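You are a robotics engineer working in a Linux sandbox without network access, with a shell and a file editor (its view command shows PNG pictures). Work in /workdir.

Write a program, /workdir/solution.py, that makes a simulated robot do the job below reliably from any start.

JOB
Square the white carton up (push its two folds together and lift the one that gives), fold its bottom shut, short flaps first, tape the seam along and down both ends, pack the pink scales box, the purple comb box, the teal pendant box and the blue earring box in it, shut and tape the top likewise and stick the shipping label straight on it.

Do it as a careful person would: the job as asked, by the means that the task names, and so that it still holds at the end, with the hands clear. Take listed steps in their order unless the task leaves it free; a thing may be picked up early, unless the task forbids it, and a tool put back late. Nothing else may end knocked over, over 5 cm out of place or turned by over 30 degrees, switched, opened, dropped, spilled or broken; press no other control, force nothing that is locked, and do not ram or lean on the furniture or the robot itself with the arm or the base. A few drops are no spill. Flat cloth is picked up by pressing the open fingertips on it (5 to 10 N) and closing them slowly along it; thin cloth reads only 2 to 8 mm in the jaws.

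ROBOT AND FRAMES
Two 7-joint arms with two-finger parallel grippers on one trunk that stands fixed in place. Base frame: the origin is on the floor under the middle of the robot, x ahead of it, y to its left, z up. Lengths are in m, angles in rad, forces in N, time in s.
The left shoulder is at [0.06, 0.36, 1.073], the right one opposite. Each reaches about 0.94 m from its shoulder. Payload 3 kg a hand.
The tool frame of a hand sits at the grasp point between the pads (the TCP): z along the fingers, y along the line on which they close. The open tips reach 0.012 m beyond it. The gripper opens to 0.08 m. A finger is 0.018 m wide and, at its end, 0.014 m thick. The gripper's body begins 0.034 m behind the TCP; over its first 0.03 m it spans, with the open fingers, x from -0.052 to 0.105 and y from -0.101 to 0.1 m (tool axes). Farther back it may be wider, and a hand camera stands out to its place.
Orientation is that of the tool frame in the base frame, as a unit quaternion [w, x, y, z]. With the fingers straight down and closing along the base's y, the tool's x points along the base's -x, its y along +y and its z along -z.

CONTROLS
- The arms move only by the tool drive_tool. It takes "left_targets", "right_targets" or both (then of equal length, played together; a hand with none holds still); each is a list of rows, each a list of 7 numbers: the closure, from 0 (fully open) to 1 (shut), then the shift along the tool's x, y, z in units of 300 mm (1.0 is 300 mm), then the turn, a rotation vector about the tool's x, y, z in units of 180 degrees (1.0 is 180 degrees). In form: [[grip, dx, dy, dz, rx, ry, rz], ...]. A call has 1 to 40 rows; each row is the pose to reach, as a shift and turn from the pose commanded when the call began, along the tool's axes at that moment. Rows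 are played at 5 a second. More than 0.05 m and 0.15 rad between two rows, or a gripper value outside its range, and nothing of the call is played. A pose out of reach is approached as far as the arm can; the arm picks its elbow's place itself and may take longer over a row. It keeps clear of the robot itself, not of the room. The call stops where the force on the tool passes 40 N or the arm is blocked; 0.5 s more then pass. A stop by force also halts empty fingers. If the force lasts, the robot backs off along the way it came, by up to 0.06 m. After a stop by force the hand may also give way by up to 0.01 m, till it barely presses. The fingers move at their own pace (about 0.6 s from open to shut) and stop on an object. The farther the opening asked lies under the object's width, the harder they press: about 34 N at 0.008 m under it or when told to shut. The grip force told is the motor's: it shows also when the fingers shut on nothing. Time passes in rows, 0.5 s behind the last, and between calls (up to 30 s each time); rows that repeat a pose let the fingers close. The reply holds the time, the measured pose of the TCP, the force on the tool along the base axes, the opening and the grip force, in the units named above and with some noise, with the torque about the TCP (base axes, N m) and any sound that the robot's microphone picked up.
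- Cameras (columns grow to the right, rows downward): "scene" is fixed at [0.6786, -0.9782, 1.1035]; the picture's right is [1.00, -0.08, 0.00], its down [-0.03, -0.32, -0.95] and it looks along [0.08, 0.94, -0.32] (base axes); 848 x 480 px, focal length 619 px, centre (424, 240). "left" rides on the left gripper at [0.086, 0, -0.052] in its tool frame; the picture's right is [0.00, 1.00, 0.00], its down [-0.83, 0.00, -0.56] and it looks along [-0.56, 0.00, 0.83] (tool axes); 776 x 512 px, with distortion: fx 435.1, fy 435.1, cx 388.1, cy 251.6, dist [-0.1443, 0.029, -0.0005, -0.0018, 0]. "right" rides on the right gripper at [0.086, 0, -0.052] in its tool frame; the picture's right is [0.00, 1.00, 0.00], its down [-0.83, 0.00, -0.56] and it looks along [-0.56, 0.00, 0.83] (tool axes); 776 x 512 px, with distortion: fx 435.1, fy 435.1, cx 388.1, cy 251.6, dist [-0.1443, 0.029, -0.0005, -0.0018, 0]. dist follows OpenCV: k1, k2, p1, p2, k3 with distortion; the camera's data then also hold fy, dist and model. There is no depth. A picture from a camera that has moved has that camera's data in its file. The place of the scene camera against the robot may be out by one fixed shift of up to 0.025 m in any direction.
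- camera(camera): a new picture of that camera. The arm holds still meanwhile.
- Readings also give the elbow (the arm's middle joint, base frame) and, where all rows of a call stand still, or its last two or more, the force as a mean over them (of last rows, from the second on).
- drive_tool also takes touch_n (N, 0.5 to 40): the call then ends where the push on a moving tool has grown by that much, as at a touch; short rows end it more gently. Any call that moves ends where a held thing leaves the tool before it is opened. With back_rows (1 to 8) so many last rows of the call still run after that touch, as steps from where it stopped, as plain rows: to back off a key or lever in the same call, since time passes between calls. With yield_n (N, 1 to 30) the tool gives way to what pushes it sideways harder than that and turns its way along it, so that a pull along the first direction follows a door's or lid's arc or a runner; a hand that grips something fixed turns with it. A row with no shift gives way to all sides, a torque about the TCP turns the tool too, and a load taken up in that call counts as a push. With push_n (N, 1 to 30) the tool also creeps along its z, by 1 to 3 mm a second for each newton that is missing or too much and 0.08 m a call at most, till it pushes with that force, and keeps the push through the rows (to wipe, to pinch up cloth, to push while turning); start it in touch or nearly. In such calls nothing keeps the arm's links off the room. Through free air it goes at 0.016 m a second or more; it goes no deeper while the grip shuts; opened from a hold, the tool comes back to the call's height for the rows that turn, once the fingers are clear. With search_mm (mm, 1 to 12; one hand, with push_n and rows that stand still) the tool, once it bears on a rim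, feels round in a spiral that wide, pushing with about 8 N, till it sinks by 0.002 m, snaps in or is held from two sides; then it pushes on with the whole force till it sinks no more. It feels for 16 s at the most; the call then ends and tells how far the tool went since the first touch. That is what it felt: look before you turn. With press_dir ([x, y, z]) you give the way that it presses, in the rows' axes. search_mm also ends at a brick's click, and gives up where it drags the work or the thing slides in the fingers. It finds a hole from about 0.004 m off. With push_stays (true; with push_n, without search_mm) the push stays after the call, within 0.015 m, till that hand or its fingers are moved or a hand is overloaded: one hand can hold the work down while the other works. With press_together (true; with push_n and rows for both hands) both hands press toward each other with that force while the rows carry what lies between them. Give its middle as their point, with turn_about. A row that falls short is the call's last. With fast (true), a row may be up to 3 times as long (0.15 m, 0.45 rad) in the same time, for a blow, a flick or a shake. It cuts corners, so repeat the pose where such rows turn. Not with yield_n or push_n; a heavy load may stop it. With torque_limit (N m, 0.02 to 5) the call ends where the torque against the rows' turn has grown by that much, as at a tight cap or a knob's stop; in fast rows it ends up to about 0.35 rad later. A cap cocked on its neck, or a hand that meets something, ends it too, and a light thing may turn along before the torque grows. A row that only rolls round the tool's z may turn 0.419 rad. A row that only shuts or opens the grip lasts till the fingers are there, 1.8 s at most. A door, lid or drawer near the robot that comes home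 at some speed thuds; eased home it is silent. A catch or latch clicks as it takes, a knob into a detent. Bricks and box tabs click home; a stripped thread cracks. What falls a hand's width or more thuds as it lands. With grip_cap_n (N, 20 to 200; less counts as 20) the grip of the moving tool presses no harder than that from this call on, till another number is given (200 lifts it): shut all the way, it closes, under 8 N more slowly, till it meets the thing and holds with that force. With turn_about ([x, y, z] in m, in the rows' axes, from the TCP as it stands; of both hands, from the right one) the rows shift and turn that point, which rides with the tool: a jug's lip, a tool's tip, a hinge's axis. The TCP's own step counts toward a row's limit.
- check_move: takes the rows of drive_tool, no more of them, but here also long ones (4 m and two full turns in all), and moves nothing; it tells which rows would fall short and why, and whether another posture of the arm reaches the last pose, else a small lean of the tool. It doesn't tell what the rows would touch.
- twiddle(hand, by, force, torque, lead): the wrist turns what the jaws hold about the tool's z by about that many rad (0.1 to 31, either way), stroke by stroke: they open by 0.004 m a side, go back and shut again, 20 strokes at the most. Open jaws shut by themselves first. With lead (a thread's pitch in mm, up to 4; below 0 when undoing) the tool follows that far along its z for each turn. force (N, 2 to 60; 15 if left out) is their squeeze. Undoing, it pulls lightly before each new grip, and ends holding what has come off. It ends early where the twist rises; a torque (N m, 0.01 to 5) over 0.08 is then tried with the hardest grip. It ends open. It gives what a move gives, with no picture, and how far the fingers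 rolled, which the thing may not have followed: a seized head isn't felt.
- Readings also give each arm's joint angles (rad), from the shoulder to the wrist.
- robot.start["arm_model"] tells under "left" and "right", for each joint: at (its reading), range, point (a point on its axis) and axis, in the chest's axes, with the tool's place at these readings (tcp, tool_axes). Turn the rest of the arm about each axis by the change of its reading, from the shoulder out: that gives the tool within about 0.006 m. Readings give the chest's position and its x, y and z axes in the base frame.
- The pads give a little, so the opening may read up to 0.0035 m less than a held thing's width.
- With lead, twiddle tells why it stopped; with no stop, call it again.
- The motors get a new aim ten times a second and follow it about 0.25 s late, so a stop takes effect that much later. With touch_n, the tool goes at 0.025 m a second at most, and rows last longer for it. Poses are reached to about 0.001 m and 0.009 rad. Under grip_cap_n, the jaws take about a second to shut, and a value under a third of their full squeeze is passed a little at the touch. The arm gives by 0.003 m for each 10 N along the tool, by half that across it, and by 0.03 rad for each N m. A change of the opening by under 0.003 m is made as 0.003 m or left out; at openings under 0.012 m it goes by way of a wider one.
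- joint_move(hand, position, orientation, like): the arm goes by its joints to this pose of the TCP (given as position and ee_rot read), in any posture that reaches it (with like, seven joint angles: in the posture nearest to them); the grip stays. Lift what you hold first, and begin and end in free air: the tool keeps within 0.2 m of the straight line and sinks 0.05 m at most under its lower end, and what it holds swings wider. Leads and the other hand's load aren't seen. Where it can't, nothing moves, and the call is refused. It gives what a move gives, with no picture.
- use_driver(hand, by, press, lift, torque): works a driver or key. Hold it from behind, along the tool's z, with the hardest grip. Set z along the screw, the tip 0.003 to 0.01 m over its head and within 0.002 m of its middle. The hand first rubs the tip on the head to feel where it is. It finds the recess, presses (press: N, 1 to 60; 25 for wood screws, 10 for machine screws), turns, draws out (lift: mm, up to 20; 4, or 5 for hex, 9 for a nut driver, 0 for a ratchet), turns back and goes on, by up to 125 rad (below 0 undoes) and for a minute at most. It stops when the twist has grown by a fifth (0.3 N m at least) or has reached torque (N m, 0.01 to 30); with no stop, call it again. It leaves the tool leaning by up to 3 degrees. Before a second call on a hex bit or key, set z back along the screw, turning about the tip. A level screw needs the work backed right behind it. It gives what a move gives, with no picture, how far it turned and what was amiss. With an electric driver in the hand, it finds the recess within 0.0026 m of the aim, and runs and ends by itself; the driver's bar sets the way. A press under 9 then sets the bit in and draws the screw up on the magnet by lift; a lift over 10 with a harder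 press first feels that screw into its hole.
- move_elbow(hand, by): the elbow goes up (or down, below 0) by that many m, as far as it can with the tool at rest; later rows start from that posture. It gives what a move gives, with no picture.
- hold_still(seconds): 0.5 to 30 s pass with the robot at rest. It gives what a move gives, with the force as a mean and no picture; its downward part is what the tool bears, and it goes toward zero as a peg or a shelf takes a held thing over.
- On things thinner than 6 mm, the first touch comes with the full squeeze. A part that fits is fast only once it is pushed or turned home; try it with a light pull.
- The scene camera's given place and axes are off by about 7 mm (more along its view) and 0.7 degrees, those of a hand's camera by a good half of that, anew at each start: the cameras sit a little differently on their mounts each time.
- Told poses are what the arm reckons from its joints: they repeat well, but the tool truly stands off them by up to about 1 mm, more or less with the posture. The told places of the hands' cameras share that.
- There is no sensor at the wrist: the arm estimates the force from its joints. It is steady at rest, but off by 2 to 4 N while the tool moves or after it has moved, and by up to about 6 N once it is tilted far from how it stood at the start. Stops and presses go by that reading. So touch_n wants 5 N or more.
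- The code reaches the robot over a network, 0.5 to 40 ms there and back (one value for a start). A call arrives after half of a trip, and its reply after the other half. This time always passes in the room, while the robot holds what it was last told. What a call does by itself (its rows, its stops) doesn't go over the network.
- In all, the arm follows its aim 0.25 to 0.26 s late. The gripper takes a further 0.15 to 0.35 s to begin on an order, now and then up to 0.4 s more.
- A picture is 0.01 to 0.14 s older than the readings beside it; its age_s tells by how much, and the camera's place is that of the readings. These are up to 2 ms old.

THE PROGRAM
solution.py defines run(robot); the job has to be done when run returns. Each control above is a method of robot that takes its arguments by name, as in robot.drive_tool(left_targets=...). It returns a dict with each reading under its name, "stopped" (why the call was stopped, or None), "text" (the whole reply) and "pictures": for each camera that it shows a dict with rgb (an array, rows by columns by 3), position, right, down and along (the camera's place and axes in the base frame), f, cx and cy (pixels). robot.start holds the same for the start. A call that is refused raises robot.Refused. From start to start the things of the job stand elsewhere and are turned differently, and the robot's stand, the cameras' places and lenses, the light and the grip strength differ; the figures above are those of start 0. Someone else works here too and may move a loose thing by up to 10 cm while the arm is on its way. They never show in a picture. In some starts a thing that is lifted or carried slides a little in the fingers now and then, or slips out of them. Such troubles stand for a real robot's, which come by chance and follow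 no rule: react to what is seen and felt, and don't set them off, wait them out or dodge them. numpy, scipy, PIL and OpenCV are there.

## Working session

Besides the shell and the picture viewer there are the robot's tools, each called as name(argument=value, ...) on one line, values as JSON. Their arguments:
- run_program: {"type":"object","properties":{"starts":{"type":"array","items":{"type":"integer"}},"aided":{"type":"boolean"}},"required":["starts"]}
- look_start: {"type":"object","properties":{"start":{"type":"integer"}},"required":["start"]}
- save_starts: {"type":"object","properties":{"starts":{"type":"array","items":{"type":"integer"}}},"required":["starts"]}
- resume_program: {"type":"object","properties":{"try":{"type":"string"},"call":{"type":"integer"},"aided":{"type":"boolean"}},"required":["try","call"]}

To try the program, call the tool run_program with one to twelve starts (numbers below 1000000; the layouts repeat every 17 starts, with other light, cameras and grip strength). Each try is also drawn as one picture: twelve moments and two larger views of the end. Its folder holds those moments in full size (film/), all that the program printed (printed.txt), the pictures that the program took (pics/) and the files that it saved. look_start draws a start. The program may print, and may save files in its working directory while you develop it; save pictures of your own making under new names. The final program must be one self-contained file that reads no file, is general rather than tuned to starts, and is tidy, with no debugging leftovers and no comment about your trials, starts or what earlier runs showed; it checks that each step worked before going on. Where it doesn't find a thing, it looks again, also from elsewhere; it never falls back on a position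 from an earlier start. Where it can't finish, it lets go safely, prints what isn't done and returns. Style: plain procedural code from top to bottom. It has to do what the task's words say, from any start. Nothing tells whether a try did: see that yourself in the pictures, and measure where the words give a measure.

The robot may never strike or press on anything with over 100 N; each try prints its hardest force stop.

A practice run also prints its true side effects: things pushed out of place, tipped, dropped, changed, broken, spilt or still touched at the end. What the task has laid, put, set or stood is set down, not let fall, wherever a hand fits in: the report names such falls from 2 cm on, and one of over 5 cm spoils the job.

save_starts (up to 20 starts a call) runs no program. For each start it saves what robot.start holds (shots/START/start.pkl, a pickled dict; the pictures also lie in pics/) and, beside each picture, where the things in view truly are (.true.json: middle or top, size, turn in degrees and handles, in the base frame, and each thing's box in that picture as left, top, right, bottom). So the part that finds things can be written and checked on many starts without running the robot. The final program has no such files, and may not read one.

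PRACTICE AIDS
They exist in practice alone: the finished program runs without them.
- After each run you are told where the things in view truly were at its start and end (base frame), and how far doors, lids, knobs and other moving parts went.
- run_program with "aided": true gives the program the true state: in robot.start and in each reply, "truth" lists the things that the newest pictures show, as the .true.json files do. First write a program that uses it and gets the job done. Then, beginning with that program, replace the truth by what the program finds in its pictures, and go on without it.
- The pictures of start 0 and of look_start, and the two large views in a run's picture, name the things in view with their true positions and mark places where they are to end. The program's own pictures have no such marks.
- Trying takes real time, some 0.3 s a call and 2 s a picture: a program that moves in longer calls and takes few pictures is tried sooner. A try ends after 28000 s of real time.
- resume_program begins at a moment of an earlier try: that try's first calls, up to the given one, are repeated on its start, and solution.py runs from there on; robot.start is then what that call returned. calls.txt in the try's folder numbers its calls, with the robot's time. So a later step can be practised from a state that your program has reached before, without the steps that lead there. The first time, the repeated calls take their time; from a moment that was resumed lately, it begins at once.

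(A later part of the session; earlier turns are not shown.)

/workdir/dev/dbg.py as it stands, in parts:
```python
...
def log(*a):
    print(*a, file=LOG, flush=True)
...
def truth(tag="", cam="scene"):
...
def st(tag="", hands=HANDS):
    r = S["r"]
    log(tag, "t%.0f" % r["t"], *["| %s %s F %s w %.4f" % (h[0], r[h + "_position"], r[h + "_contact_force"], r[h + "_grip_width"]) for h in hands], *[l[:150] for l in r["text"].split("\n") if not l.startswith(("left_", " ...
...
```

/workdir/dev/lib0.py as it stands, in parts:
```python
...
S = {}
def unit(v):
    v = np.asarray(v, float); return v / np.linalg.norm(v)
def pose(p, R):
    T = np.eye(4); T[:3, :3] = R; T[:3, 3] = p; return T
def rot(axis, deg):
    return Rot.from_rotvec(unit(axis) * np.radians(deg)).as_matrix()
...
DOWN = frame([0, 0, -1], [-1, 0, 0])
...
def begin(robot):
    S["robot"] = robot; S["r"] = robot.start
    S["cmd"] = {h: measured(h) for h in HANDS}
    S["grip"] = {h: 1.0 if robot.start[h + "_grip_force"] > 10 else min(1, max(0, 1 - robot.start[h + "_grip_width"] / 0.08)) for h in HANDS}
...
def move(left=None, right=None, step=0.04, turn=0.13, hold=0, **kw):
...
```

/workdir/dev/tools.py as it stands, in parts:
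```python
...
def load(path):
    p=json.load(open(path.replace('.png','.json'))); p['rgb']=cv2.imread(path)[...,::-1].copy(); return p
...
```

View /workdir/dev/m.jpg

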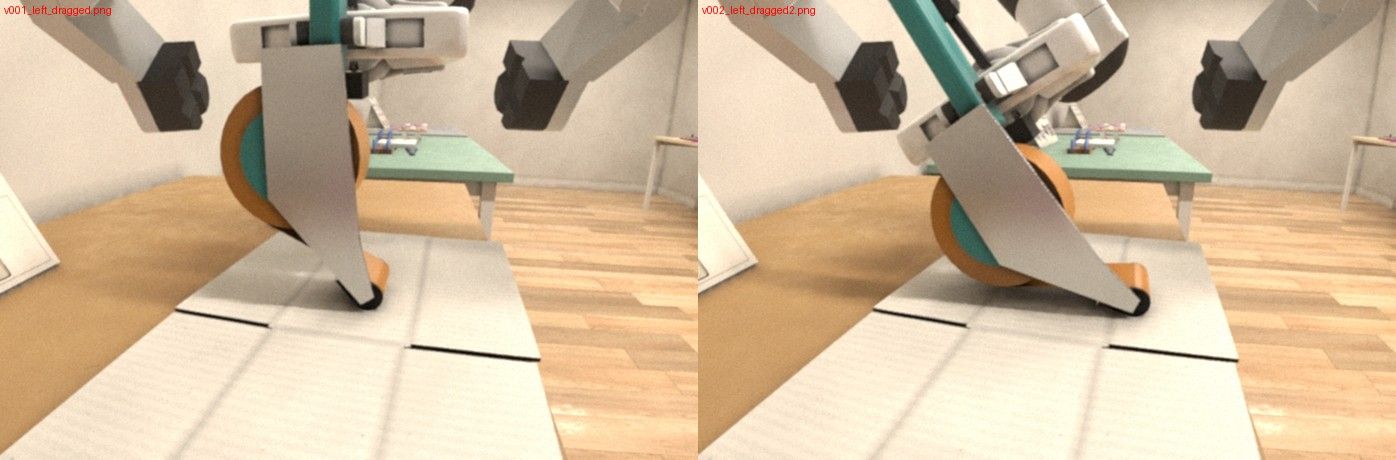

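```bash
cd /workdir && cat dev/lib0.py && cat dev/dbg.py && cat dev/mk.sh && ls runs && cat dev/p.py
```

```text
import numpy as np, cv2, pickle
from scipy.spatial.transform import Rotation as Rot

HANDS = ("left", "right")
S = {}

def unit(v):
    v = np.asarray(v, float); return v / np.linalg.norm(v)
def pose(p, R):
    T = np.eye(4); T[:3, :3] = R; T[:3, 3] = p; return T
def rot(axis, deg):
    return Rot.from_rotvec(unit(axis) * np.radians(deg)).as_matrix()
def frame(z, x):
    z = unit(z); x = np.asarray(x, float); x = unit(x - z * (x @ z))
    return np.column_stack([x, np.cross(z, x), z])
DOWN = frame([0, 0, -1], [-1, 0, 0])
def measured(h):
    w, x, y, z = S["r"][h + "_ee_rot"]
    return pose(S["r"][h + "_position"], Rot.from_quat([x, y, z, w]).as_matrix())
def begin(robot):
    S["robot"] = robot; S["r"] = robot.start
    S["cmd"] = {h: measured(h) for h in HANDS}
    S["grip"] = {h: 1.0 if robot.start[h + "_grip_force"] > 10 else min(1, max(0, 1 - robot.start[h + "_grip_width"] / 0.08)) for h in HANDS}
def between(A, B, s):
    w = Rot.from_matrix(A[:3, :3].T @ B[:3, :3]).as_rotvec()
    return pose(A[:3, 3] + s * (B[:3, 3] - A[:3, 3]), A[:3, :3] @ Rot.from_rotvec(s * w).as_matrix())
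def gap(A, B):
    return np.linalg.norm(A[:3, 3] - B[:3, 3]), Rot.from_matrix(A[:3, :3].T @ B[:3, :3]).magnitude()
def row(base, T, g):
    D = np.linalg.inv(base) @ T
    return [float(g), *(D[:3, 3] / 0.3).tolist(), *(Rot.from_matrix(D[:3, :3]).as_rotvec() / np.pi).tolist()]
def play(paths, grips=None, **kw):
    hs = list(paths); n = len(paths[hs[0]])
    for a in range(0, n, 40):
        args = {}
        for h in hs:
            gs = grips[h] if grips and h in grips else [S["grip"][h]] * n
            args[h + "_targets"] = [row(S["cmd"][h], T, g) for T, g in zip(paths[h][a:a + 40], gs[a:a + 40])]
        r = S["robot"].drive_tool(**args, **kw); S["r"] = r
        for h in hs:
            S["grip"][h] = args[h + "_targets"][-1][0]
            S["cmd"][h] = measured(h) if r["stopped"] else paths[h][a:a + 40][-1]
        if r["stopped"]:
            return r
    return r
def move(left=None, right=None, step=0.04, turn=0.13, hold=0, **kw):
    goals = {h: (g if isinstance(g, list) else [g]) for h, g in zip(HANDS, (left, right)) if g is not None}
    n = max(len(g) for g in goals.values())
    goals = {h: g + [g[-1]] * (n - len(g)) for h, g in goals.items()}
    at = {h: S["cmd"][h] for h in goals}; paths = {h: [] for h in goals}
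    for k in range(n):
        m = 1
        for h in goals:
            d, a = gap(at[h], goals[h][k]); m = max(m, int(np.ceil(max(d / step, a / turn) - 1e-6)))
        for h in goals:
            paths[h] += [between(at[h], goals[h][k], (i + 1) / m) for i in range(m)]; at[h] = goals[h][k]
    for h in goals: paths[h] += [paths[h][-1]] * hold
    return play(paths, **kw)
def grip(left=None, right=None, rows=1, **kw):
    g = {h: [1 - w / 0.08] * rows for h, w in zip(HANDS, (left, right)) if w is not None}
    return play({h: [S["cmd"][h]] * rows for h in g}, g, **kw)
def snap(cam, name=None):
    r = S["robot"].camera(camera=cam); p = r["pictures"][cam]
    if name: pickle.dump((p, r.get("truth")), open(name + ".pkl", "wb"))
    return p
CAM_P = np.array([0.086, 0, -0.052]); CAM_A = unit([-0.56, 0, 0.83])
def aim(eye, target, xhint):
    """Tool pose whose camera sits at eye and looks at target; xhint: rough direction of the picture's up."""
    eye = np.asarray(eye, float)
    Rc = frame(np.asarray(target) - eye, xhint); Rt = frame(CAM_A, [1, 0, 0])
    R = Rc @ Rt.T
    return pose(eye - R @ CAM_P, R)
LOG = open("log.txt", "w")
def log(*a):
    print(*a, file=LOG, flush=True)
def short(T):
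    c = T.get("white carton", {})
    g = T.get("teal tape gun")
    return "%s yaw %s tilt %s %s %s" % (c.get("centre"), c.get("yaw"), c.get("tilt"), " ".join("%s=%s" % ("".join(w[0].upper() if w == "back" else w[0] for w in k.split()[2:4]), t["now"]) for k, t in sorted(T.items()) if "now" in t), "gun %s %s %s" % (g["centre"], g["yaw"], g["tilt"]) if g else "")
def truth(tag="", cam="scene"):
    r = S["robot"].camera(camera=cam); T = {t["name"]: t for t in r.get("truth", [])}
    S["npic"] = S.get("npic", 0) + 1
    p = r["pictures"][cam]; nm = "v%03d_%s_%s" % (S["npic"], cam, tag.replace(" ", "_"))
    cv2.imwrite(nm + ".png", p["rgb"][..., ::-1])
    import json
    json.dump({**{k: (np.asarray(v).tolist()) for k, v in p.items() if k != "rgb"}, "truth": r.get("truth"), "hands": {h: measured(h).tolist() for h in HANDS}}, open(nm + ".json", "w"))
    log("  #%d %s" % (S["npic"], tag), short(T))
    return T
def st(tag="", hands=HANDS):
    r = S["r"]
    log(tag, "t%.0f" % r["t"], *["| %s %s F %s w %.4f" % (h[0], r[h + "_position"], r[h + "_contact_force"], r[h + "_grip_width"]) for h in hands], *[l[:150] for l in r["text"].split("\n") if not l.startswith(("left_", "right_", "chest", "t:", "left joints", "right joints", "truth"))])
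X, Y, Z = np.eye(3)
#!/bin/bash
cd /workdir; cat "$@" > solution.py; python3 -m py_compile solution.py
002_start0
003_start9
004_start0
005_start9
006_start9
007_start9
008_start9
009_start0
010_start0
011_start0
012_start0
def run(robot):
    begin(robot)
    H = pose([-0.050, -0.0165, 0], rot(Y, -7) @ DOWN)
    ROLLER = pose([0.1425, -0.0515, 0], np.eye(3))
    def gun(p, t, a):
        t = unit(t); R = np.column_stack([-Z, -t, np.cross(Z, t)]) @ rot(Z, a)
        return pose(p, R) @ np.linalg.inv(ROLLER) @ H
    t = -X
    def s(tag): st(tag, ["right"]); log("      ", S["r"]["right_wrist_torque"])
    move(right=gun([0.76, -0.33, 0.775], t, 0), hold=3); s("near")
    for z in [0.764, 0.763, 0.762, 0.761, 0.760]:
        move(right=gun([0.76, -0.33, z], t, 0), hold=3, step=0.004); s("z %.3f" % z)
    for x in [0.75, 0.73, 0.70]:
        move(right=gun([x, -0.33, z], t, 0), hold=3, step=0.006); s("x %.3f" % x)
    truth("dragged", "left")
    for a in [-15, -30, -36]:
        move(right=gun([x, -0.33, z], t, a), hold=3, turn=0.05); s("a %d" % a)
    move(right=gun([0.66, -0.33, z], t, a), hold=3, step=0.006); s("x")
    truth("dragged2", "left")
```

```bash
cd /workdir && cat runs/007_start9/solution.py | sed -n '/def run/,$p' && cat dev/tools.py && cat dev/kin.py && cat dev/mont.py
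```

```text
def run(robot):
    begin(robot)
    T = {t["name"]: t for t in robot.start["truth"]}
    c = np.array(T["white carton"]["centre"]); a = T["white carton"]["yaw"] + 90
    C = pose([c[0], c[1], 0.74], rot(Z, a))
    def tip(y, z, side, tilt, depth=0.008):
        # finger side face touches (y, z), depth behind the finger end
        R = rot(X, -side * tilt) @ rot(Z, side * 90) @ DOWN
        return C @ pose(np.array([0, y, z]) - R @ [0.009, 0, 0.012 - depth], R)
    grip(left=0.05, right=0.05)
    move(left=tip(0.135, 0.12, 1, 8), right=tip(-0.305, 0.12, -1, 8))
    move(left=tip(0.135, 0.03, 1, 8), right=tip(-0.305, 0.03, -1, 8))
    move(left=tip(0.135, 0.009, 1, 8), right=tip(-0.305, 0.009, -1, 8), step=0.006, hold=2); st("low")
    for d in np.arange(0.009, 0.025, 0.002):
        move(left=tip(0.135 - d, 0.009, 1, 8), right=tip(-0.305 + d, 0.009, -1, 8), hold=2); st("d %.3f" % d)
        if S["r"]["left_contact_force"][1] - S["r"]["right_contact_force"][1] > 14: break
    yl, yr = 0.135 - d, -0.305 + d
    yb = yl - 0.24; w = yb - yr
    def go(th, be, tl, tr):
        t, b = np.radians([th, be])
        move(left=tip(yb + 0.24 * np.cos(b), 0.009 + 0.24 * np.sin(b), 1, tl), right=tip(yb - w * np.cos(t - b), 0.009 + w * np.sin(t - b), -1, tr), step=0.008, turn=0.05, hold=2); st("th %d be %d" % (th, be))
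    go(4, 0, 8, 8); go(10, 0, 8, 8); go(20, 0, 12, 8); go(30, 0, 15, 8); truth("30")
    go(40, 8, 18, 8); go(55, 15, 25, 8); go(70, 22, 32, 12); truth("70")
    go(80, 26, 38, 15); go(90, 30, 44, 20); truth("90")
    go(100, 34, 50, 22); go(110, 38, 56, 25); truth("110")
    go(120, 42, 60, 28); truth("120")
import numpy as np, cv2, json, pickle
from scipy.spatial.transform import Rotation as Rot
def load(path):
    p=json.load(open(path.replace('.png','.json'))); p['rgb']=cv2.imread(path)[...,::-1].copy(); return p
def proj(p,P):
    P=np.asarray(P,float); d=P-np.asarray(p['position'])
    z=d@np.asarray(p['along']); zz=np.where(z>1e-3,z,np.nan)
    x=d@np.asarray(p['right'])/zz; y=d@np.asarray(p['down'])/zz
    if 'dist' in p:
        k1,k2,p1,p2,k3=p['dist']; r2=x*x+y*y; r2=np.where(r2>2.2,np.nan,r2)
        k=1+k1*r2+k2*r2*r2+k3*r2**3
        x,y=x*k+2*p1*x*y+p2*(r2+2*x*x),y*k+p1*(r2+2*y*y)+2*p2*x*y
    return np.stack([p['cx']+p['f']*x,p['cy']+p.get('fy',p['f'])*y],-1)
def ray(p,uv):
    uv=np.asarray(uv,float).reshape(-1,1,2)
    K=np.array([[p['f'],0,p['cx']],[0,p.get('fy',p['f']),p['cy']],[0,0,1]])
    n=cv2.undistortPointsIter(uv,K,np.array(p.get('dist',[0]*5),float),None,None,(3,30,1e-9)).reshape(-1,2)
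    d=n[:,:1]*p['right']+n[:,1:]*p['down']+np.asarray(p['along'])
    return d/np.linalg.norm(d,axis=1,keepdims=True)
def onz(p,uv,z):
    d=ray(p,uv); o=np.asarray(p['position']); return o+d*((z-o[2])/d[:,2])[:,None]
def tri(obs):
    A=np.zeros((3,3));b=np.zeros(3)
    for p,uv in obs:
        d=ray(p,uv)[0];M=np.eye(3)-np.outer(d,d);A+=M;b+=M@np.asarray(p['position'])
    return np.linalg.solve(A,b)
def ortho(p,z,x0,x1,y0,y1,res):
    xs=np.arange(x1,x0,-res); ys=np.arange(y1,y0,-res)
    X,Y=np.meshgrid(xs,ys,indexing='ij')
    uv=proj(p,np.stack([X,Y,np.full_like(X,z)],-1)); uv=np.nan_to_num(uv,nan=-10).astype(np.float32)
    return cv2.remap(p['rgb'],uv[...,0],uv[...,1],cv2.INTER_LINEAR)
def grid(im,x0,x1,y0,y1,res,g=0.1):
    im=im.copy()
    for x in np.arange(np.ceil(x0/g)*g,x1,g):
        v=int(round((x1-x)/res)); im[min(v,im.shape[0]-1),::3]=(255,0,0); cv2.putText(im,'%.2f'%x,(0,v),0,0.35,(255,255,0))
    for y in np.arange(np.ceil(y0/g)*g,y1,g):
        u=int(round((y1-y)/res)); im[::3,min(u,im.shape[1]-1)]=(255,0,0); cv2.putText(im,'%.2f'%y,(u,10),0,0.35,(255,255,0))
    return im
def save(path,im): cv2.imwrite(path,np.ascontiguousarray(im[...,::-1]))
def pose(p,R):
    T=np.eye(4);T[:3,:3]=R;T[:3,3]=p;return T
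def rot(a,d): return Rot.from_rotvec(np.asarray(a,float)/np.linalg.norm(a)*np.radians(d)).as_matrix()
def plane(p,T,z,x0,x1,y0,y1,res,g=0.02):
    """view of plane z of frame T; x to the right, y up"""
    xs=np.arange(x0,x1,res); ys=np.arange(y1,y0,-res); Xg,Yg=np.meshgrid(xs,ys)
    P=np.stack([Xg,Yg,np.full_like(Xg,z)],-1)@T[:3,:3].T+T[:3,3]
    uv=np.nan_to_num(proj(p,P),nan=-10).astype(np.float32)
    im=cv2.remap(p['rgb'],uv[...,0],uv[...,1],cv2.INTER_CUBIC)
    if g:
        for x in np.arange(np.ceil(x0/g)*g,x1,g):
            u=min(int(round((x-x0)/res)),im.shape[1]-1); im[::4,u]=(255,0,0); cv2.putText(im,'%d'%round(x*1000),(u,10),0,0.35,(0,0,255))
        for y in np.arange(np.ceil(y0/g)*g,y1,g):
            v=min(int(round((y1-y)/res)),im.shape[0]-1); im[v,::4]=(255,0,0); cv2.putText(im,'%d'%round(y*1000),(0,v),0,0.35,(0,0,255))
    return im
import numpy as np, pickle
from scipy.spatial.transform import Rotation as Rot
ST=pickle.load(open('/workdir/shots/0/start.pkl','rb')); AM=ST['arm_model']; CH=np.array([0,0,1.073])
def rod(a,t):
    K=np.array([[0,-a[2],a[1]],[a[2],0,-a[0]],[-a[1],a[0],0]]); return np.eye(3)+np.sin(t)*K+(1-np.cos(t))*K@K
M={h:dict(at=np.array(m['at']),rng=np.array(m['range']),pt=np.array(m['point'])+CH,ax=np.array([np.array(a)/np.linalg.norm(a) for a in m['axis']]),tcp=np.array(m['tcp'])+CH,R=Rot.from_matrix(np.array(m['tool_axes']).T).as_matrix()) for h,m in AM.items()}
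def fk(h,q):
    m=M[h]; R=np.eye(3); t=np.zeros(3); P=[];A=[]
    for i in range(7):
        P.append(R@m['pt'][i]+t); A.append(R@m['ax'][i])
        Ri=rod(m['ax'][i],q[i]-m['at'][i]); t=t+R@(m['pt'][i]-Ri@m['pt'][i]); R=R@Ri
    T=np.eye(4); T[:3,:3]=R@m['R']; T[:3,3]=R@m['tcp']+t
    return T,np.array(P),np.array(A)
def ik(h,T,q,it=60,mid=0.0):
    m=M[h]; q=np.array(q,float); lo,hi=m['rng'].T
    for k in range(it):
        F,P,A=fk(h,q)
        e=np.r_[T[:3,3]-F[:3,3],0.3*Rot.from_matrix(T[:3,:3]@F[:3,:3].T).as_rotvec()]
        if np.linalg.norm(e)<2e-4 and k>2: break
        J=np.vstack([np.cross(A,F[:3,3]-P).T,0.3*A.T])
        n=np.linalg.norm(e); e2=e*min(1,0.08/max(n,1e-9))
        w=np.ones(7)
        for _ in range(3):
            Jw=J*w; Ji=Jw.T@np.linalg.inv(Jw@Jw.T+1e-4*np.eye(6)); dq=w*(Ji@e2)
            bad=((q+dq<lo)|(q+dq>hi))&(w>0)
            if not bad.any(): break
            w[bad]=0
        s=(q-(lo+hi)/2)/((hi-lo)/2); g=-mid*s**5
        dq+=g-np.linalg.pinv(J,1e-3)@(J@g)
        q=np.clip(q+dq,lo,hi)
    return q,np.linalg.norm(e)
def between(A,B,s):
    w=Rot.from_matrix(A[:3,:3].T@B[:3,:3]).as_rotvec(); T=np.eye(4)
    T[:3,3]=A[:3,3]+s*(B[:3,3]-A[:3,3]); T[:3,:3]=A[:3,:3]@Rot.from_rotvec(s*w).as_matrix(); return T
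def follow(h,Ts,q=None,verbose=True):
    q=M[h]['at'] if q is None else q; out=[]
    for T in Ts:
        A=fk(h,q)[0]; worst=0
        n=int(max(np.linalg.norm(A[:3,3]-T[:3,3])/0.05,Rot.from_matrix(A[:3,:3].T@T[:3,:3]).magnitude()/0.2))+1
        for i in range(n):
            q,e=ik(h,between(A,T,(i+1)/n),q,25,0.15); worst=max(worst,e)
        lo,hi=M[h]['rng'].T
        if verbose: print(h,np.round(T[:3,3],3),'err %.3f worst %.3f'%(e,worst),np.round(q,2),'margin %.2f j%d'%(np.minimum(q-lo,hi-q).min(),np.minimum(q-lo,hi-q).argmin()+1))
        out.append((q,e))
    return out
if __name__=='__main__':
    print(fk('left',[0.298, 0.862, 0.077, 1.127, -0.065, 1.159, 0.374])[0])
    print(fk('right',[0.485, 0.585, -0.239, 1.733, -0.358, 0.215, 0.656])[0])
import sys,os
from PIL import Image, ImageDraw
def mont(files,out,cols=2,scale=1.0):
    ims=[Image.open(f).convert('RGB') for f in files]
    w=max(i.size[0] for i in ims); h=max(i.size[1] for i in ims)
    w,h=int(w*scale),int(h*scale)
    rows=(len(ims)+cols-1)//cols
    M=Image.new('RGB',(w*cols,h*rows))
    for k,im in enumerate(ims):
        if 'FLIP' in os.environ and 'scene' not in files[k]: im=im.rotate(180)
        im=im.resize((int(im.size[0]*scale),int(im.size[1]*scale)),Image.LANCZOS)
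        ImageDraw.Draw(im).text((4,4),files[k].split('/')[-1],fill=(255,0,0))
        M.paste(im,((k%cols)*w,(k//cols)*h))
    M.save(out,quality=90)
if __name__=='__main__':
    mont(sys.argv[3:],'/workdir/dev/m.jpg',int(sys.argv[1]),float(sys.argv[2]))
```

View /workdir/start0/pics/000_scene.png

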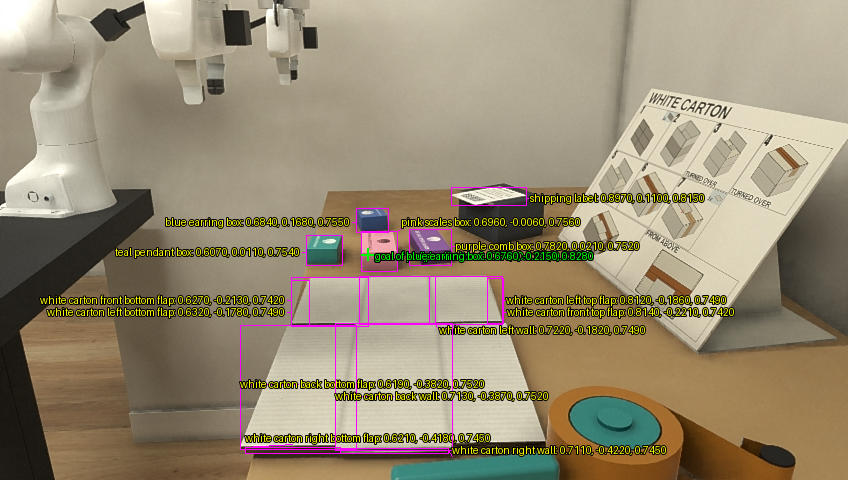

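```bash
cd /workdir && ls runs/011_start0 runs/012_start0 runs/009_start0 runs/002_start0 && cat runs/011_start0/calls.txt | cut -c1-160 && cat runs/012_start0/log.txt | cut -c1-220 && sed -n '/def run/,$p' runs/011_start0/solution.py && ls dev
```

```text
runs/002_start0:
a0.pkl
a1.pkl
a2.pkl
a3.pkl
a4.pkl
a5.pkl
a6.pkl
calls.txt
film
film.png
pics
printed.txt
solution.py

runs/009_start0:
calls.txt
film
film.png
log.txt
pics
printed.txt
solution.py
v001_right_at.json
v001_right_at.png
v002_right_up.json
v002_right_up.png
v003_scene_up.json
v003_scene_up.png
v004_scene_show.json
v004_scene_show.png
v005_scene_show.json
v005_scene_show.png
v006_scene_show.json
v006_scene_show.png

runs/011_start0:
calls.txt
film
film.png
log.txt
pics
printed.txt
solution.py
v001_left_above.json
v001_left_above.png
v002_left_touch.json
v002_left_touch.png
v003_left_dragged.json
v003_left_dragged.png
v004_left_lift.json
v004_left_lift.png

runs/012_start0:
calls.txt
film
film.png
log.txt
pics
printed.txt
solution.py
v001_left_dragged.json
v001_left_dragged.png
v002_left_dragged2.json
v002_left_dragged2.png
1 1.2 s drive_tool
2 4.1 s drive_tool
3 6.7 s drive_tool
4 8.0 s drive_tool
5 10.8 s drive_tool
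6 13.7 s drive_tool
7 17.4 s drive_tool
8 20.5 s drive_tool
9 20.6 s camera
10 22.2 s drive_tool
11 23.8 s drive_tool
12 23.8 s camera
13 25.2 s drive_tool
14 26.7 s drive_tool
15 28.5 s drive_tool
16 30.4 s drive_tool
17 30.4 s camera
18 32.0 s drive_tool
19 32.0 s camera
near t24 | r [0.7951, -0.33, 0.9671] F [-3.1, -1.9, -8.2] w 0.0220
       [0.25, -0.08, -0.24]
z 0.764 t25 | r [0.7951, -0.3301, 0.9576] F [-0.7, 0.5, -1.4] w 0.0220
       [0.23, 0.04, 0.06]
z 0.763 t27 | r [0.7953, -0.3301, 0.9575] F [-0.5, 0.3, 0.5] w 0.0220
       [0.22, 0.07, 0.03]
z 0.762 t28 | r [0.7953, -0.3301, 0.9575] F [-0.5, 0.3, 0.6] w 0.0220
       [0.25, 0.07, 0.07]
z 0.761 t29 | r [0.7956, -0.3301, 0.9575] F [-0.9, 0.7, 2.5] w 0.0220
       [0.18, 0.16, 0.05]
z 0.760 t31 | r [0.7955, -0.33, 0.9574] F [-2.1, -0.4, 6.6] w 0.0220
       [0.11, 0.22, -0.19]
x 0.750 t32 | r [0.7857, -0.33, 0.9578] F [-2.2, 1.0, 6.3] w 0.0220
       [0.22, 0.18, -0.34]
x 0.730 t34 | r [0.7659, -0.3302, 0.9578] F [-1.3, -2.6, 5.2] w 0.0220
       [0.41, 0.18, -0.26]
x 0.700 t36 | r [0.7362, -0.33, 0.9579] F [-1.2, -1.8, 6.5] w 0.0220
       [0.3, 0.22, -0.14]
  #1 dragged [0.72, -0.217, 0.742] yaw -93.0 tilt 0 Bt=0.0 Bw=178.0 fb=0.0 ft=0.0 lb=0.0 lt=0.0 lw=2.0 rw=2.0 gun [0.753, -0.331, 0.907] -179.0 90
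a -15 t39 | r [0.7836, -0.3308, 0.94] F [-2.4, -0.5, 4.5] w 0.0221
       [-0.07, 0.69, -0.02]
a -30 t40 | r [0.818, -0.33, 0.916] F [-1.4, -1.5, 0.8] w 0.0221 right hand out of reach, approached as far as the arm can: row 6 (row 6: the arm is stretched; short by 0.009 m and 0.035 rad)
       [-0.04, 0.79, 0.14]
a -36 t41 | r [0.818, -0.33, 0.916] F [-1.2, -1.5, 1.3] w 0.0221 right hand out of reach, approached as far as the arm can: row 1 (row 1: the arm is stretched; short by 0.007 m and 0.035 rad)
       [-0.04, 0.82, 0.11]
x t44 | r [0.78, -0.3299, 0.9106] F [-2.4, -0.6, 4.7] w 0.0226
       [0.18, 0.98, -0.19]
  #2 dragged2 [0.72, -0.217, 0.742] yaw -93.0 tilt 0 Bt=0.0 Bw=178.0 fb=0.0 ft=0.0 lb=0.0 lw=2.0 rt=-0.0 rw=2.0 gun [0.768, -0.33, 0.858] -180.0 90
def run(robot):
    begin(robot)
    G = pose([0.855, -0.553, 0.769], rot(Z, 4))
    H = pose([-0.050, -0.0165, 0], rot(Y, -7) @ DOWN)
    ROLLER = pose([0.1425, -0.0515, 0], np.eye(3))
    grip(right=0.05)
    move(right=pose([0, 0, 0.1], np.eye(3)) @ G @ H)
    move(right=G @ H, step=0.015, hold=3); st("at", ["right"])
    grip(right=0); st("grip", ["right"])
    move(right=pose([0, 0, 0.15], np.eye(3)) @ G @ H, step=0.02, hold=3); st("up", ["right"])
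    def gun(p, t, a):
        t = unit(t); R = np.column_stack([-Z, -t, np.cross(Z, t)]) @ rot(Z, a)
        return pose(p, R) @ np.linalg.inv(ROLLER) @ H
    move(right=pose([0.66, -0.40, 0.98], rot(Z, -80)) @ H); st("turned", ["right"])
    t = -X
    move(right=gun([0.78, -0.33, 0.83], t, 0), hold=3); st("vertical", ["right"]); log(S["r"]["right_joint angles"])
    move(left=aim([0.66, -0.04, 0.90], [0.72, -0.33, 0.80], [0, 0, -1])); st("look", ["left"]); truth("above", "left")
    move(right=gun([0.78, -0.33, 0.775], t, 0), hold=3); st("near", ["right"])
    move(right=gun([0.78, -0.33, 0.74], t, 0), step=0.004, touch_n=8); st("touch", ["right"]); truth("touch", "left")
    p = (S["cmd"]["right"] @ np.linalg.inv(H) @ ROLLER)[:3, 3]; log(p)
    for d in [0.01, 0.03, 0.06, 0.10]:
        move(right=gun(p + t * d, t, 0), step=0.008, hold=2); st("drag %.2f" % d, ["right"]); log(S["r"]["right_wrist_torque"])
    truth("dragged", "left")
    move(right=gun(p + t * 0.11 + 0.02 * Z, t, 0), step=0.008, hold=2); st("lift", ["right"]); truth("lift", "left")
a.jpg
a.png
b.jpg
dbg.py
kin.py
last.sh
layouts.py
lib0.py
m.jpg
m_left0.jpg
m_left1.jpg
m_right0.jpg
m_right1.jpg
m_scene0.jpg
m_scene1.jpg
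mk.sh
mont.py
p.py
p_look.py
p_look2.py
p_sq.py
t.py
tools.py
```

```bash
cd /workdir && FLIP=1 python3 dev/mont.py 2 1.0 runs/011_start0/v002_left_touch.png runs/011_start0/v004_left_lift.png runs/012_start0/v001_left_dragged.png runs/012_start0/v002_left_dragged2.png; cat runs/011_start0/log.txt | cut -c1-200; python3 - <<'E'
import json
t=json.load(open('/workdir/runs/011_start0/v002_left_touch.json'))['truth']
for x in t:
    if 'gun' in x['name'] or 'tape' in x['name']: print(x)
E
```

```text
at t7 | r [0.8059, -0.5723, 0.7686] F [-0.9, -0.4, -1.4] w 0.0500
grip t8 | r [0.8057, -0.5723, 0.7686] F [-1.3, -1.1, -0.9] w 0.0220
up t11 | r [0.8062, -0.5727, 0.9183] F [0.6, 1.0, -7.4] w 0.0220
turned t14 | r [0.6344, -0.3537, 0.9795] F [-0.7, -0.3, -6.4] w 0.0220
vertical t17 | r [0.8153, -0.3298, 1.0223] F [-1.6, 0.6, -6.3] w 0.0220
[-0.298, 1.023, 0.101, 0.972, 1.276, 1.703, 1.122]
look t20 | l [0.6806, -0.1369, 0.9106] F [-4.6, -0.1, -0.4] w 0.0800
  #1 above [0.72, -0.217, 0.742] yaw -93.0 tilt 0 Bt=0.0 Bw=178.0 fb=0.0 ft=0.0 lb=0.0 lt=0.0 lw=2.0 rt=-0.0 gun [0.832, -0.331, 0.971] -89.0 90
near t22 | r [0.815, -0.33, 0.9671] F [-3.1, -1.4, -5.3] w 0.0220
touch t24 | r [0.8156, -0.3295, 0.9577] F [-3.9, -2.3, -4.0] w 0.0220 stopped in row 5 (right hand): the force on the tool changed by as much as was asked; the commanded pose now lies on the row's lin
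  #2 touch [0.72, -0.217, 0.742] yaw -93.0 tilt 0 Bt=0.4 Bw=178.0 fb=0.0 ft=0.0 lb=0.0 lt=0.0 lw=2.0 rt=-0.1 gun [0.833, -0.33, 0.907] 172.0 90
[ 0.77985521 -0.32940526  0.76533693]
drag 0.01 t25 | r [0.8041, -0.3299, 0.9577] F [-2.3, -0.3, -3.8] w 0.0220
[0.15, 0.17, -0.23]
drag 0.03 t27 | r [0.7837, -0.3299, 0.9578] F [-2.6, -0.1, -3.3] w 0.0220
[0.42, -0.01, -0.31]
drag 0.06 t28 | r [0.7543, -0.3299, 0.9579] F [-1.2, -0.8, -1.1] w 0.0220
[0.17, -0.05, -0.06]
drag 0.10 t30 | r [0.7138, -0.3297, 0.9577] F [-2.9, -1.2, -2.4] w 0.0220
[0.19, 0.06, -0.18]
  #3 dragged [0.72, -0.217, 0.742] yaw -93.0 tilt 0 Bb=0.0 Bw=178.0 fb=0.0 ft=0.0 lb=0.0 lt=0.0 lw=2.0 rw=2.0 gun [0.731, -0.33, 0.907] -180.0 90
lift t32 | r [0.704, -0.33, 0.9768] F [-1.5, 1.0, -8.6] w 0.0220
  #4 lift [0.72, -0.217, 0.742] yaw -93.0 tilt 0 Bb=0.0 Bw=178.0 fb=0.0 ft=0.0 lb=0.0 lt=0.0 lw=2.0 rw=2.0 gun [0.721, -0.331, 0.926] -14.0 90
{'name': 'teal tape gun', 'centre': [0.833, -0.33, 0.907], 'size': [0.307, 0.125, 0.058], 'yaw': 172.0, 'tilt': 90, 'foot_top_z': [0.753, 1.06], 'handles': [[0.816, -0.33, 1.0]]}
```

View /workdir/dev/m.jpg

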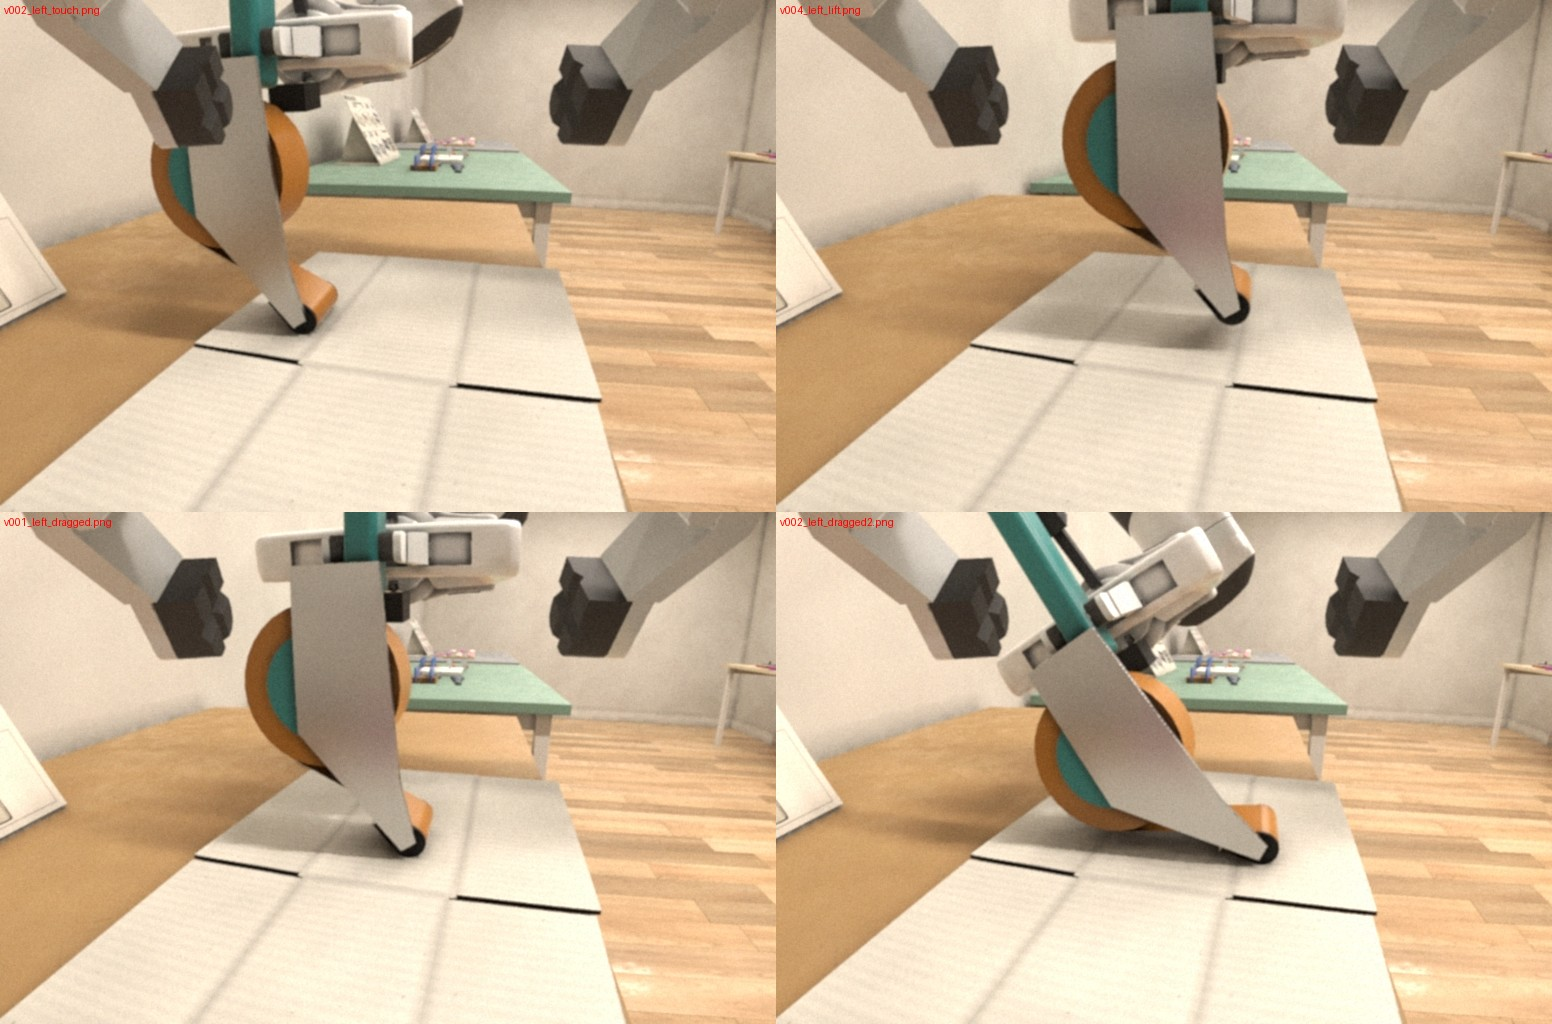

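```bash
cd /workdir && cat > dev/p.py <<'E'
def run(robot):
    begin(robot)
    H = pose([-0.050, -0.0165, 0], rot(Y, -7) @ DOWN)
    ROLLER = pose([0.1425, -0.0515, 0], np.eye(3))
    def gun(p, t, a):
        t = unit(t); R = np.column_stack([-Z, -t, np.cross(Z, t)]) @ rot(Z, a)
        return pose(p, R) @ np.linalg.inv(ROLLER) @ H
    t = -X
    def s(tag): st(tag, ["right"]); log("      ", S["r"]["right_wrist_torque"])
    move(right=gun([0.80, -0.33, 0.79], t, 40), hold=3); s("near")
    for z in [0.768, 0.764, 0.762, 0.760, 0.758]:
        move(right=gun([0.80, -0.33, z], t, 40), hold=3, step=0.004); s("z %.3f" % z)
    robot.hold_still(seconds=3)
    for x in [0.79, 0.77, 0.72]:
        move(right=gun([x, -0.33, z], t, 40), hold=3, step=0.006); s("x %.3f" % x)
    truth("dragged", "left")
    move(right=gun([x, -0.33, z], t, 70), hold=3, turn=0.05); s("a 70")
    move(right=gun([0.68, -0.33, z], t, 70), hold=3, step=0.006); s("x")
    truth("dragged2", "left")
    move(right=gun([0.68, -0.33, z], t, 20), hold=3, turn=0.05); s("a 20")
    move(right=gun([0.74, -0.33, z], t, 20), hold=3, step=0.006); s("back")
    truth("dragged3", "left")
    move(right=gun([0.70, -0.33, 0.80], t, 20), hold=3, step=0.006); s("up")
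    truth("up", "left")
E
dev/mk.sh dev/lib0.py dev/dbg.py dev/p.py
```

```text
(no output)
```

resume_program(try="011_start0", call=10, aided=true)

```text
start 0: the program ran to its end; ended at 59 s after 19 calls; force stops 0; side effects: parcel gun is still touched; picture: runs/013_start0/film.png
truly, at the start (base frame, m): white carton middle [0.72, -0.217, 0.742], turned -93.0 degrees; pink scales box middle [0.696, -0.006, 0.756], turned -88.0 degrees; white carton inside top [0.676, -0.215, 0.828], turned -93.0 degrees; purple comb box middle [0.782, 0.021, 0.752], turned -83.0 degrees; teal pendant box middle [0.607, 0.011, 0.754], turned -93.0 degrees; blue earring box middle [0.684, 0.168, 0.755], turned 101.0 degrees; shipping label middle [0.897, 0.11, 0.815], turned -62.0 degrees; white carton front bottom flap middle [0.627, -0.213, 0.742], turned to 0.0 degrees (shut 90.0, open 0.0); white carton left bottom flap middle [0.632, -0.178, 0.749], turned to 0.0 degrees (shut 90.0, open 0.0); white carton back bottom flap middle [0.619, -0.382, 0.752], turned to 0.0 degrees (shut 90.0, open 0.0); white carton right bottom flap middle [0.621, -0.418, 0.745], turned to -0.0 degrees (shut 90.0, open 0.0); white carton left wall middle [0.722, -0.182, 0.749], turned to 2.0 degrees (shut 90.0, open 0.0); white carton back wall middle [0.713, -0.387, 0.752], turned to 178.0 degrees (shut 90.0, open 0.0); white carton right wall middle [0.711, -0.422, 0.745], turned to 2.0 degrees (shut 90.0, open 0.0); white carton left top flap middle [0.812, -0.186, 0.749], turned to 0.0 degrees (shut 90.0, open 0.0); white carton front top flap middle [0.814, -0.221, 0.742], turned to 0.0 degrees (shut 90.0, open 0.0)
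truly, at the end (base frame, m): pink scales box middle [0.696, -0.006, 0.756], turned -88.0 degrees; white carton inside top [0.676, -0.215, 0.828], turned -93.0 degrees; purple comb box middle [0.782, 0.021, 0.752], turned -83.0 degrees; teal pendant box middle [0.607, 0.011, 0.754], turned -93.0 degrees; shipping label middle [0.897, 0.11, 0.815], turned -62.0 degrees; teal tape gun middle [0.7, -0.331, 0.951], turned -1.0 degrees; white carton left wall middle [0.722, -0.182, 0.749], turned to 2.0 degrees (shut 90.0, open 0.0); white carton left bottom flap middle [0.632, -0.178, 0.749], turned to 0.0 degrees (shut 90.0, open 0.0); white carton front bottom flap middle [0.627, -0.213, 0.742], turned to 0.0 degrees (shut 90.0, open 0.0); white carton left top flap middle [0.812, -0.186, 0.749], turned to 0.0 degrees (shut 90.0, open 0.0); white carton front top flap middle [0.814, -0.221, 0.742], turned to 0.0 degrees (shut 90.0, open 0.0); white carton back bottom flap middle [0.619, -0.382, 0.752], turned to 0.0 degrees (shut 90.0, open 0.0); white carton back wall middle [0.713, -0.387, 0.752], turned to 178.0 degrees (shut 90.0, open 0.0); white carton right bottom flap middle [0.621, -0.418, 0.745], turned to -0.0 degrees (shut 90.0, open 0.0); white carton right wall middle [0.711, -0.422, 0.745], turned to 2.0 degrees (shut 90.0, open 0.0); white carton back top flap middle [0.806, -0.391, 0.751], turned to 0.4 degrees (shut 90.0, open 0.0)
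truly, parts that move: white carton front bottom flap turns from 90 (shut) to 0 (open) degrees: 0 at the start, 0 to 0 on the way, 0 at the end; white carton left bottom flap turns from 90 (shut) to 0 (open) degrees: 0 at the start, 0 to 0 on the way, 0 at the end; white carton back bottom flap turns from 90 (shut) to 0 (open) degrees: 0 at the start, 0 to 0 on the way, 0 at the end; white carton right bottom flap turns from 90 (shut) to 0 (open) degrees: -0 at the start, -0 to -0 on the way, -0 at the end; white carton left wall turns from 90 (shut) to 0 (open) degrees: 2 at the start, 2 to 2 on the way, 2 at the end; white carton back wall turns from 90 (shut) to 0 (open) degrees: 178 at the start, 178 to 178 on the way, 178 at the end; white carton right wall turns from 90 (shut) to 0 (open) degrees: 2 at the start, 2 to 2 on the way, 2 at the end; white carton left top flap turns from 90 (shut) to 0 (open) degrees: 0 at the start, 0 to 0 on the way, 0 at the end
```

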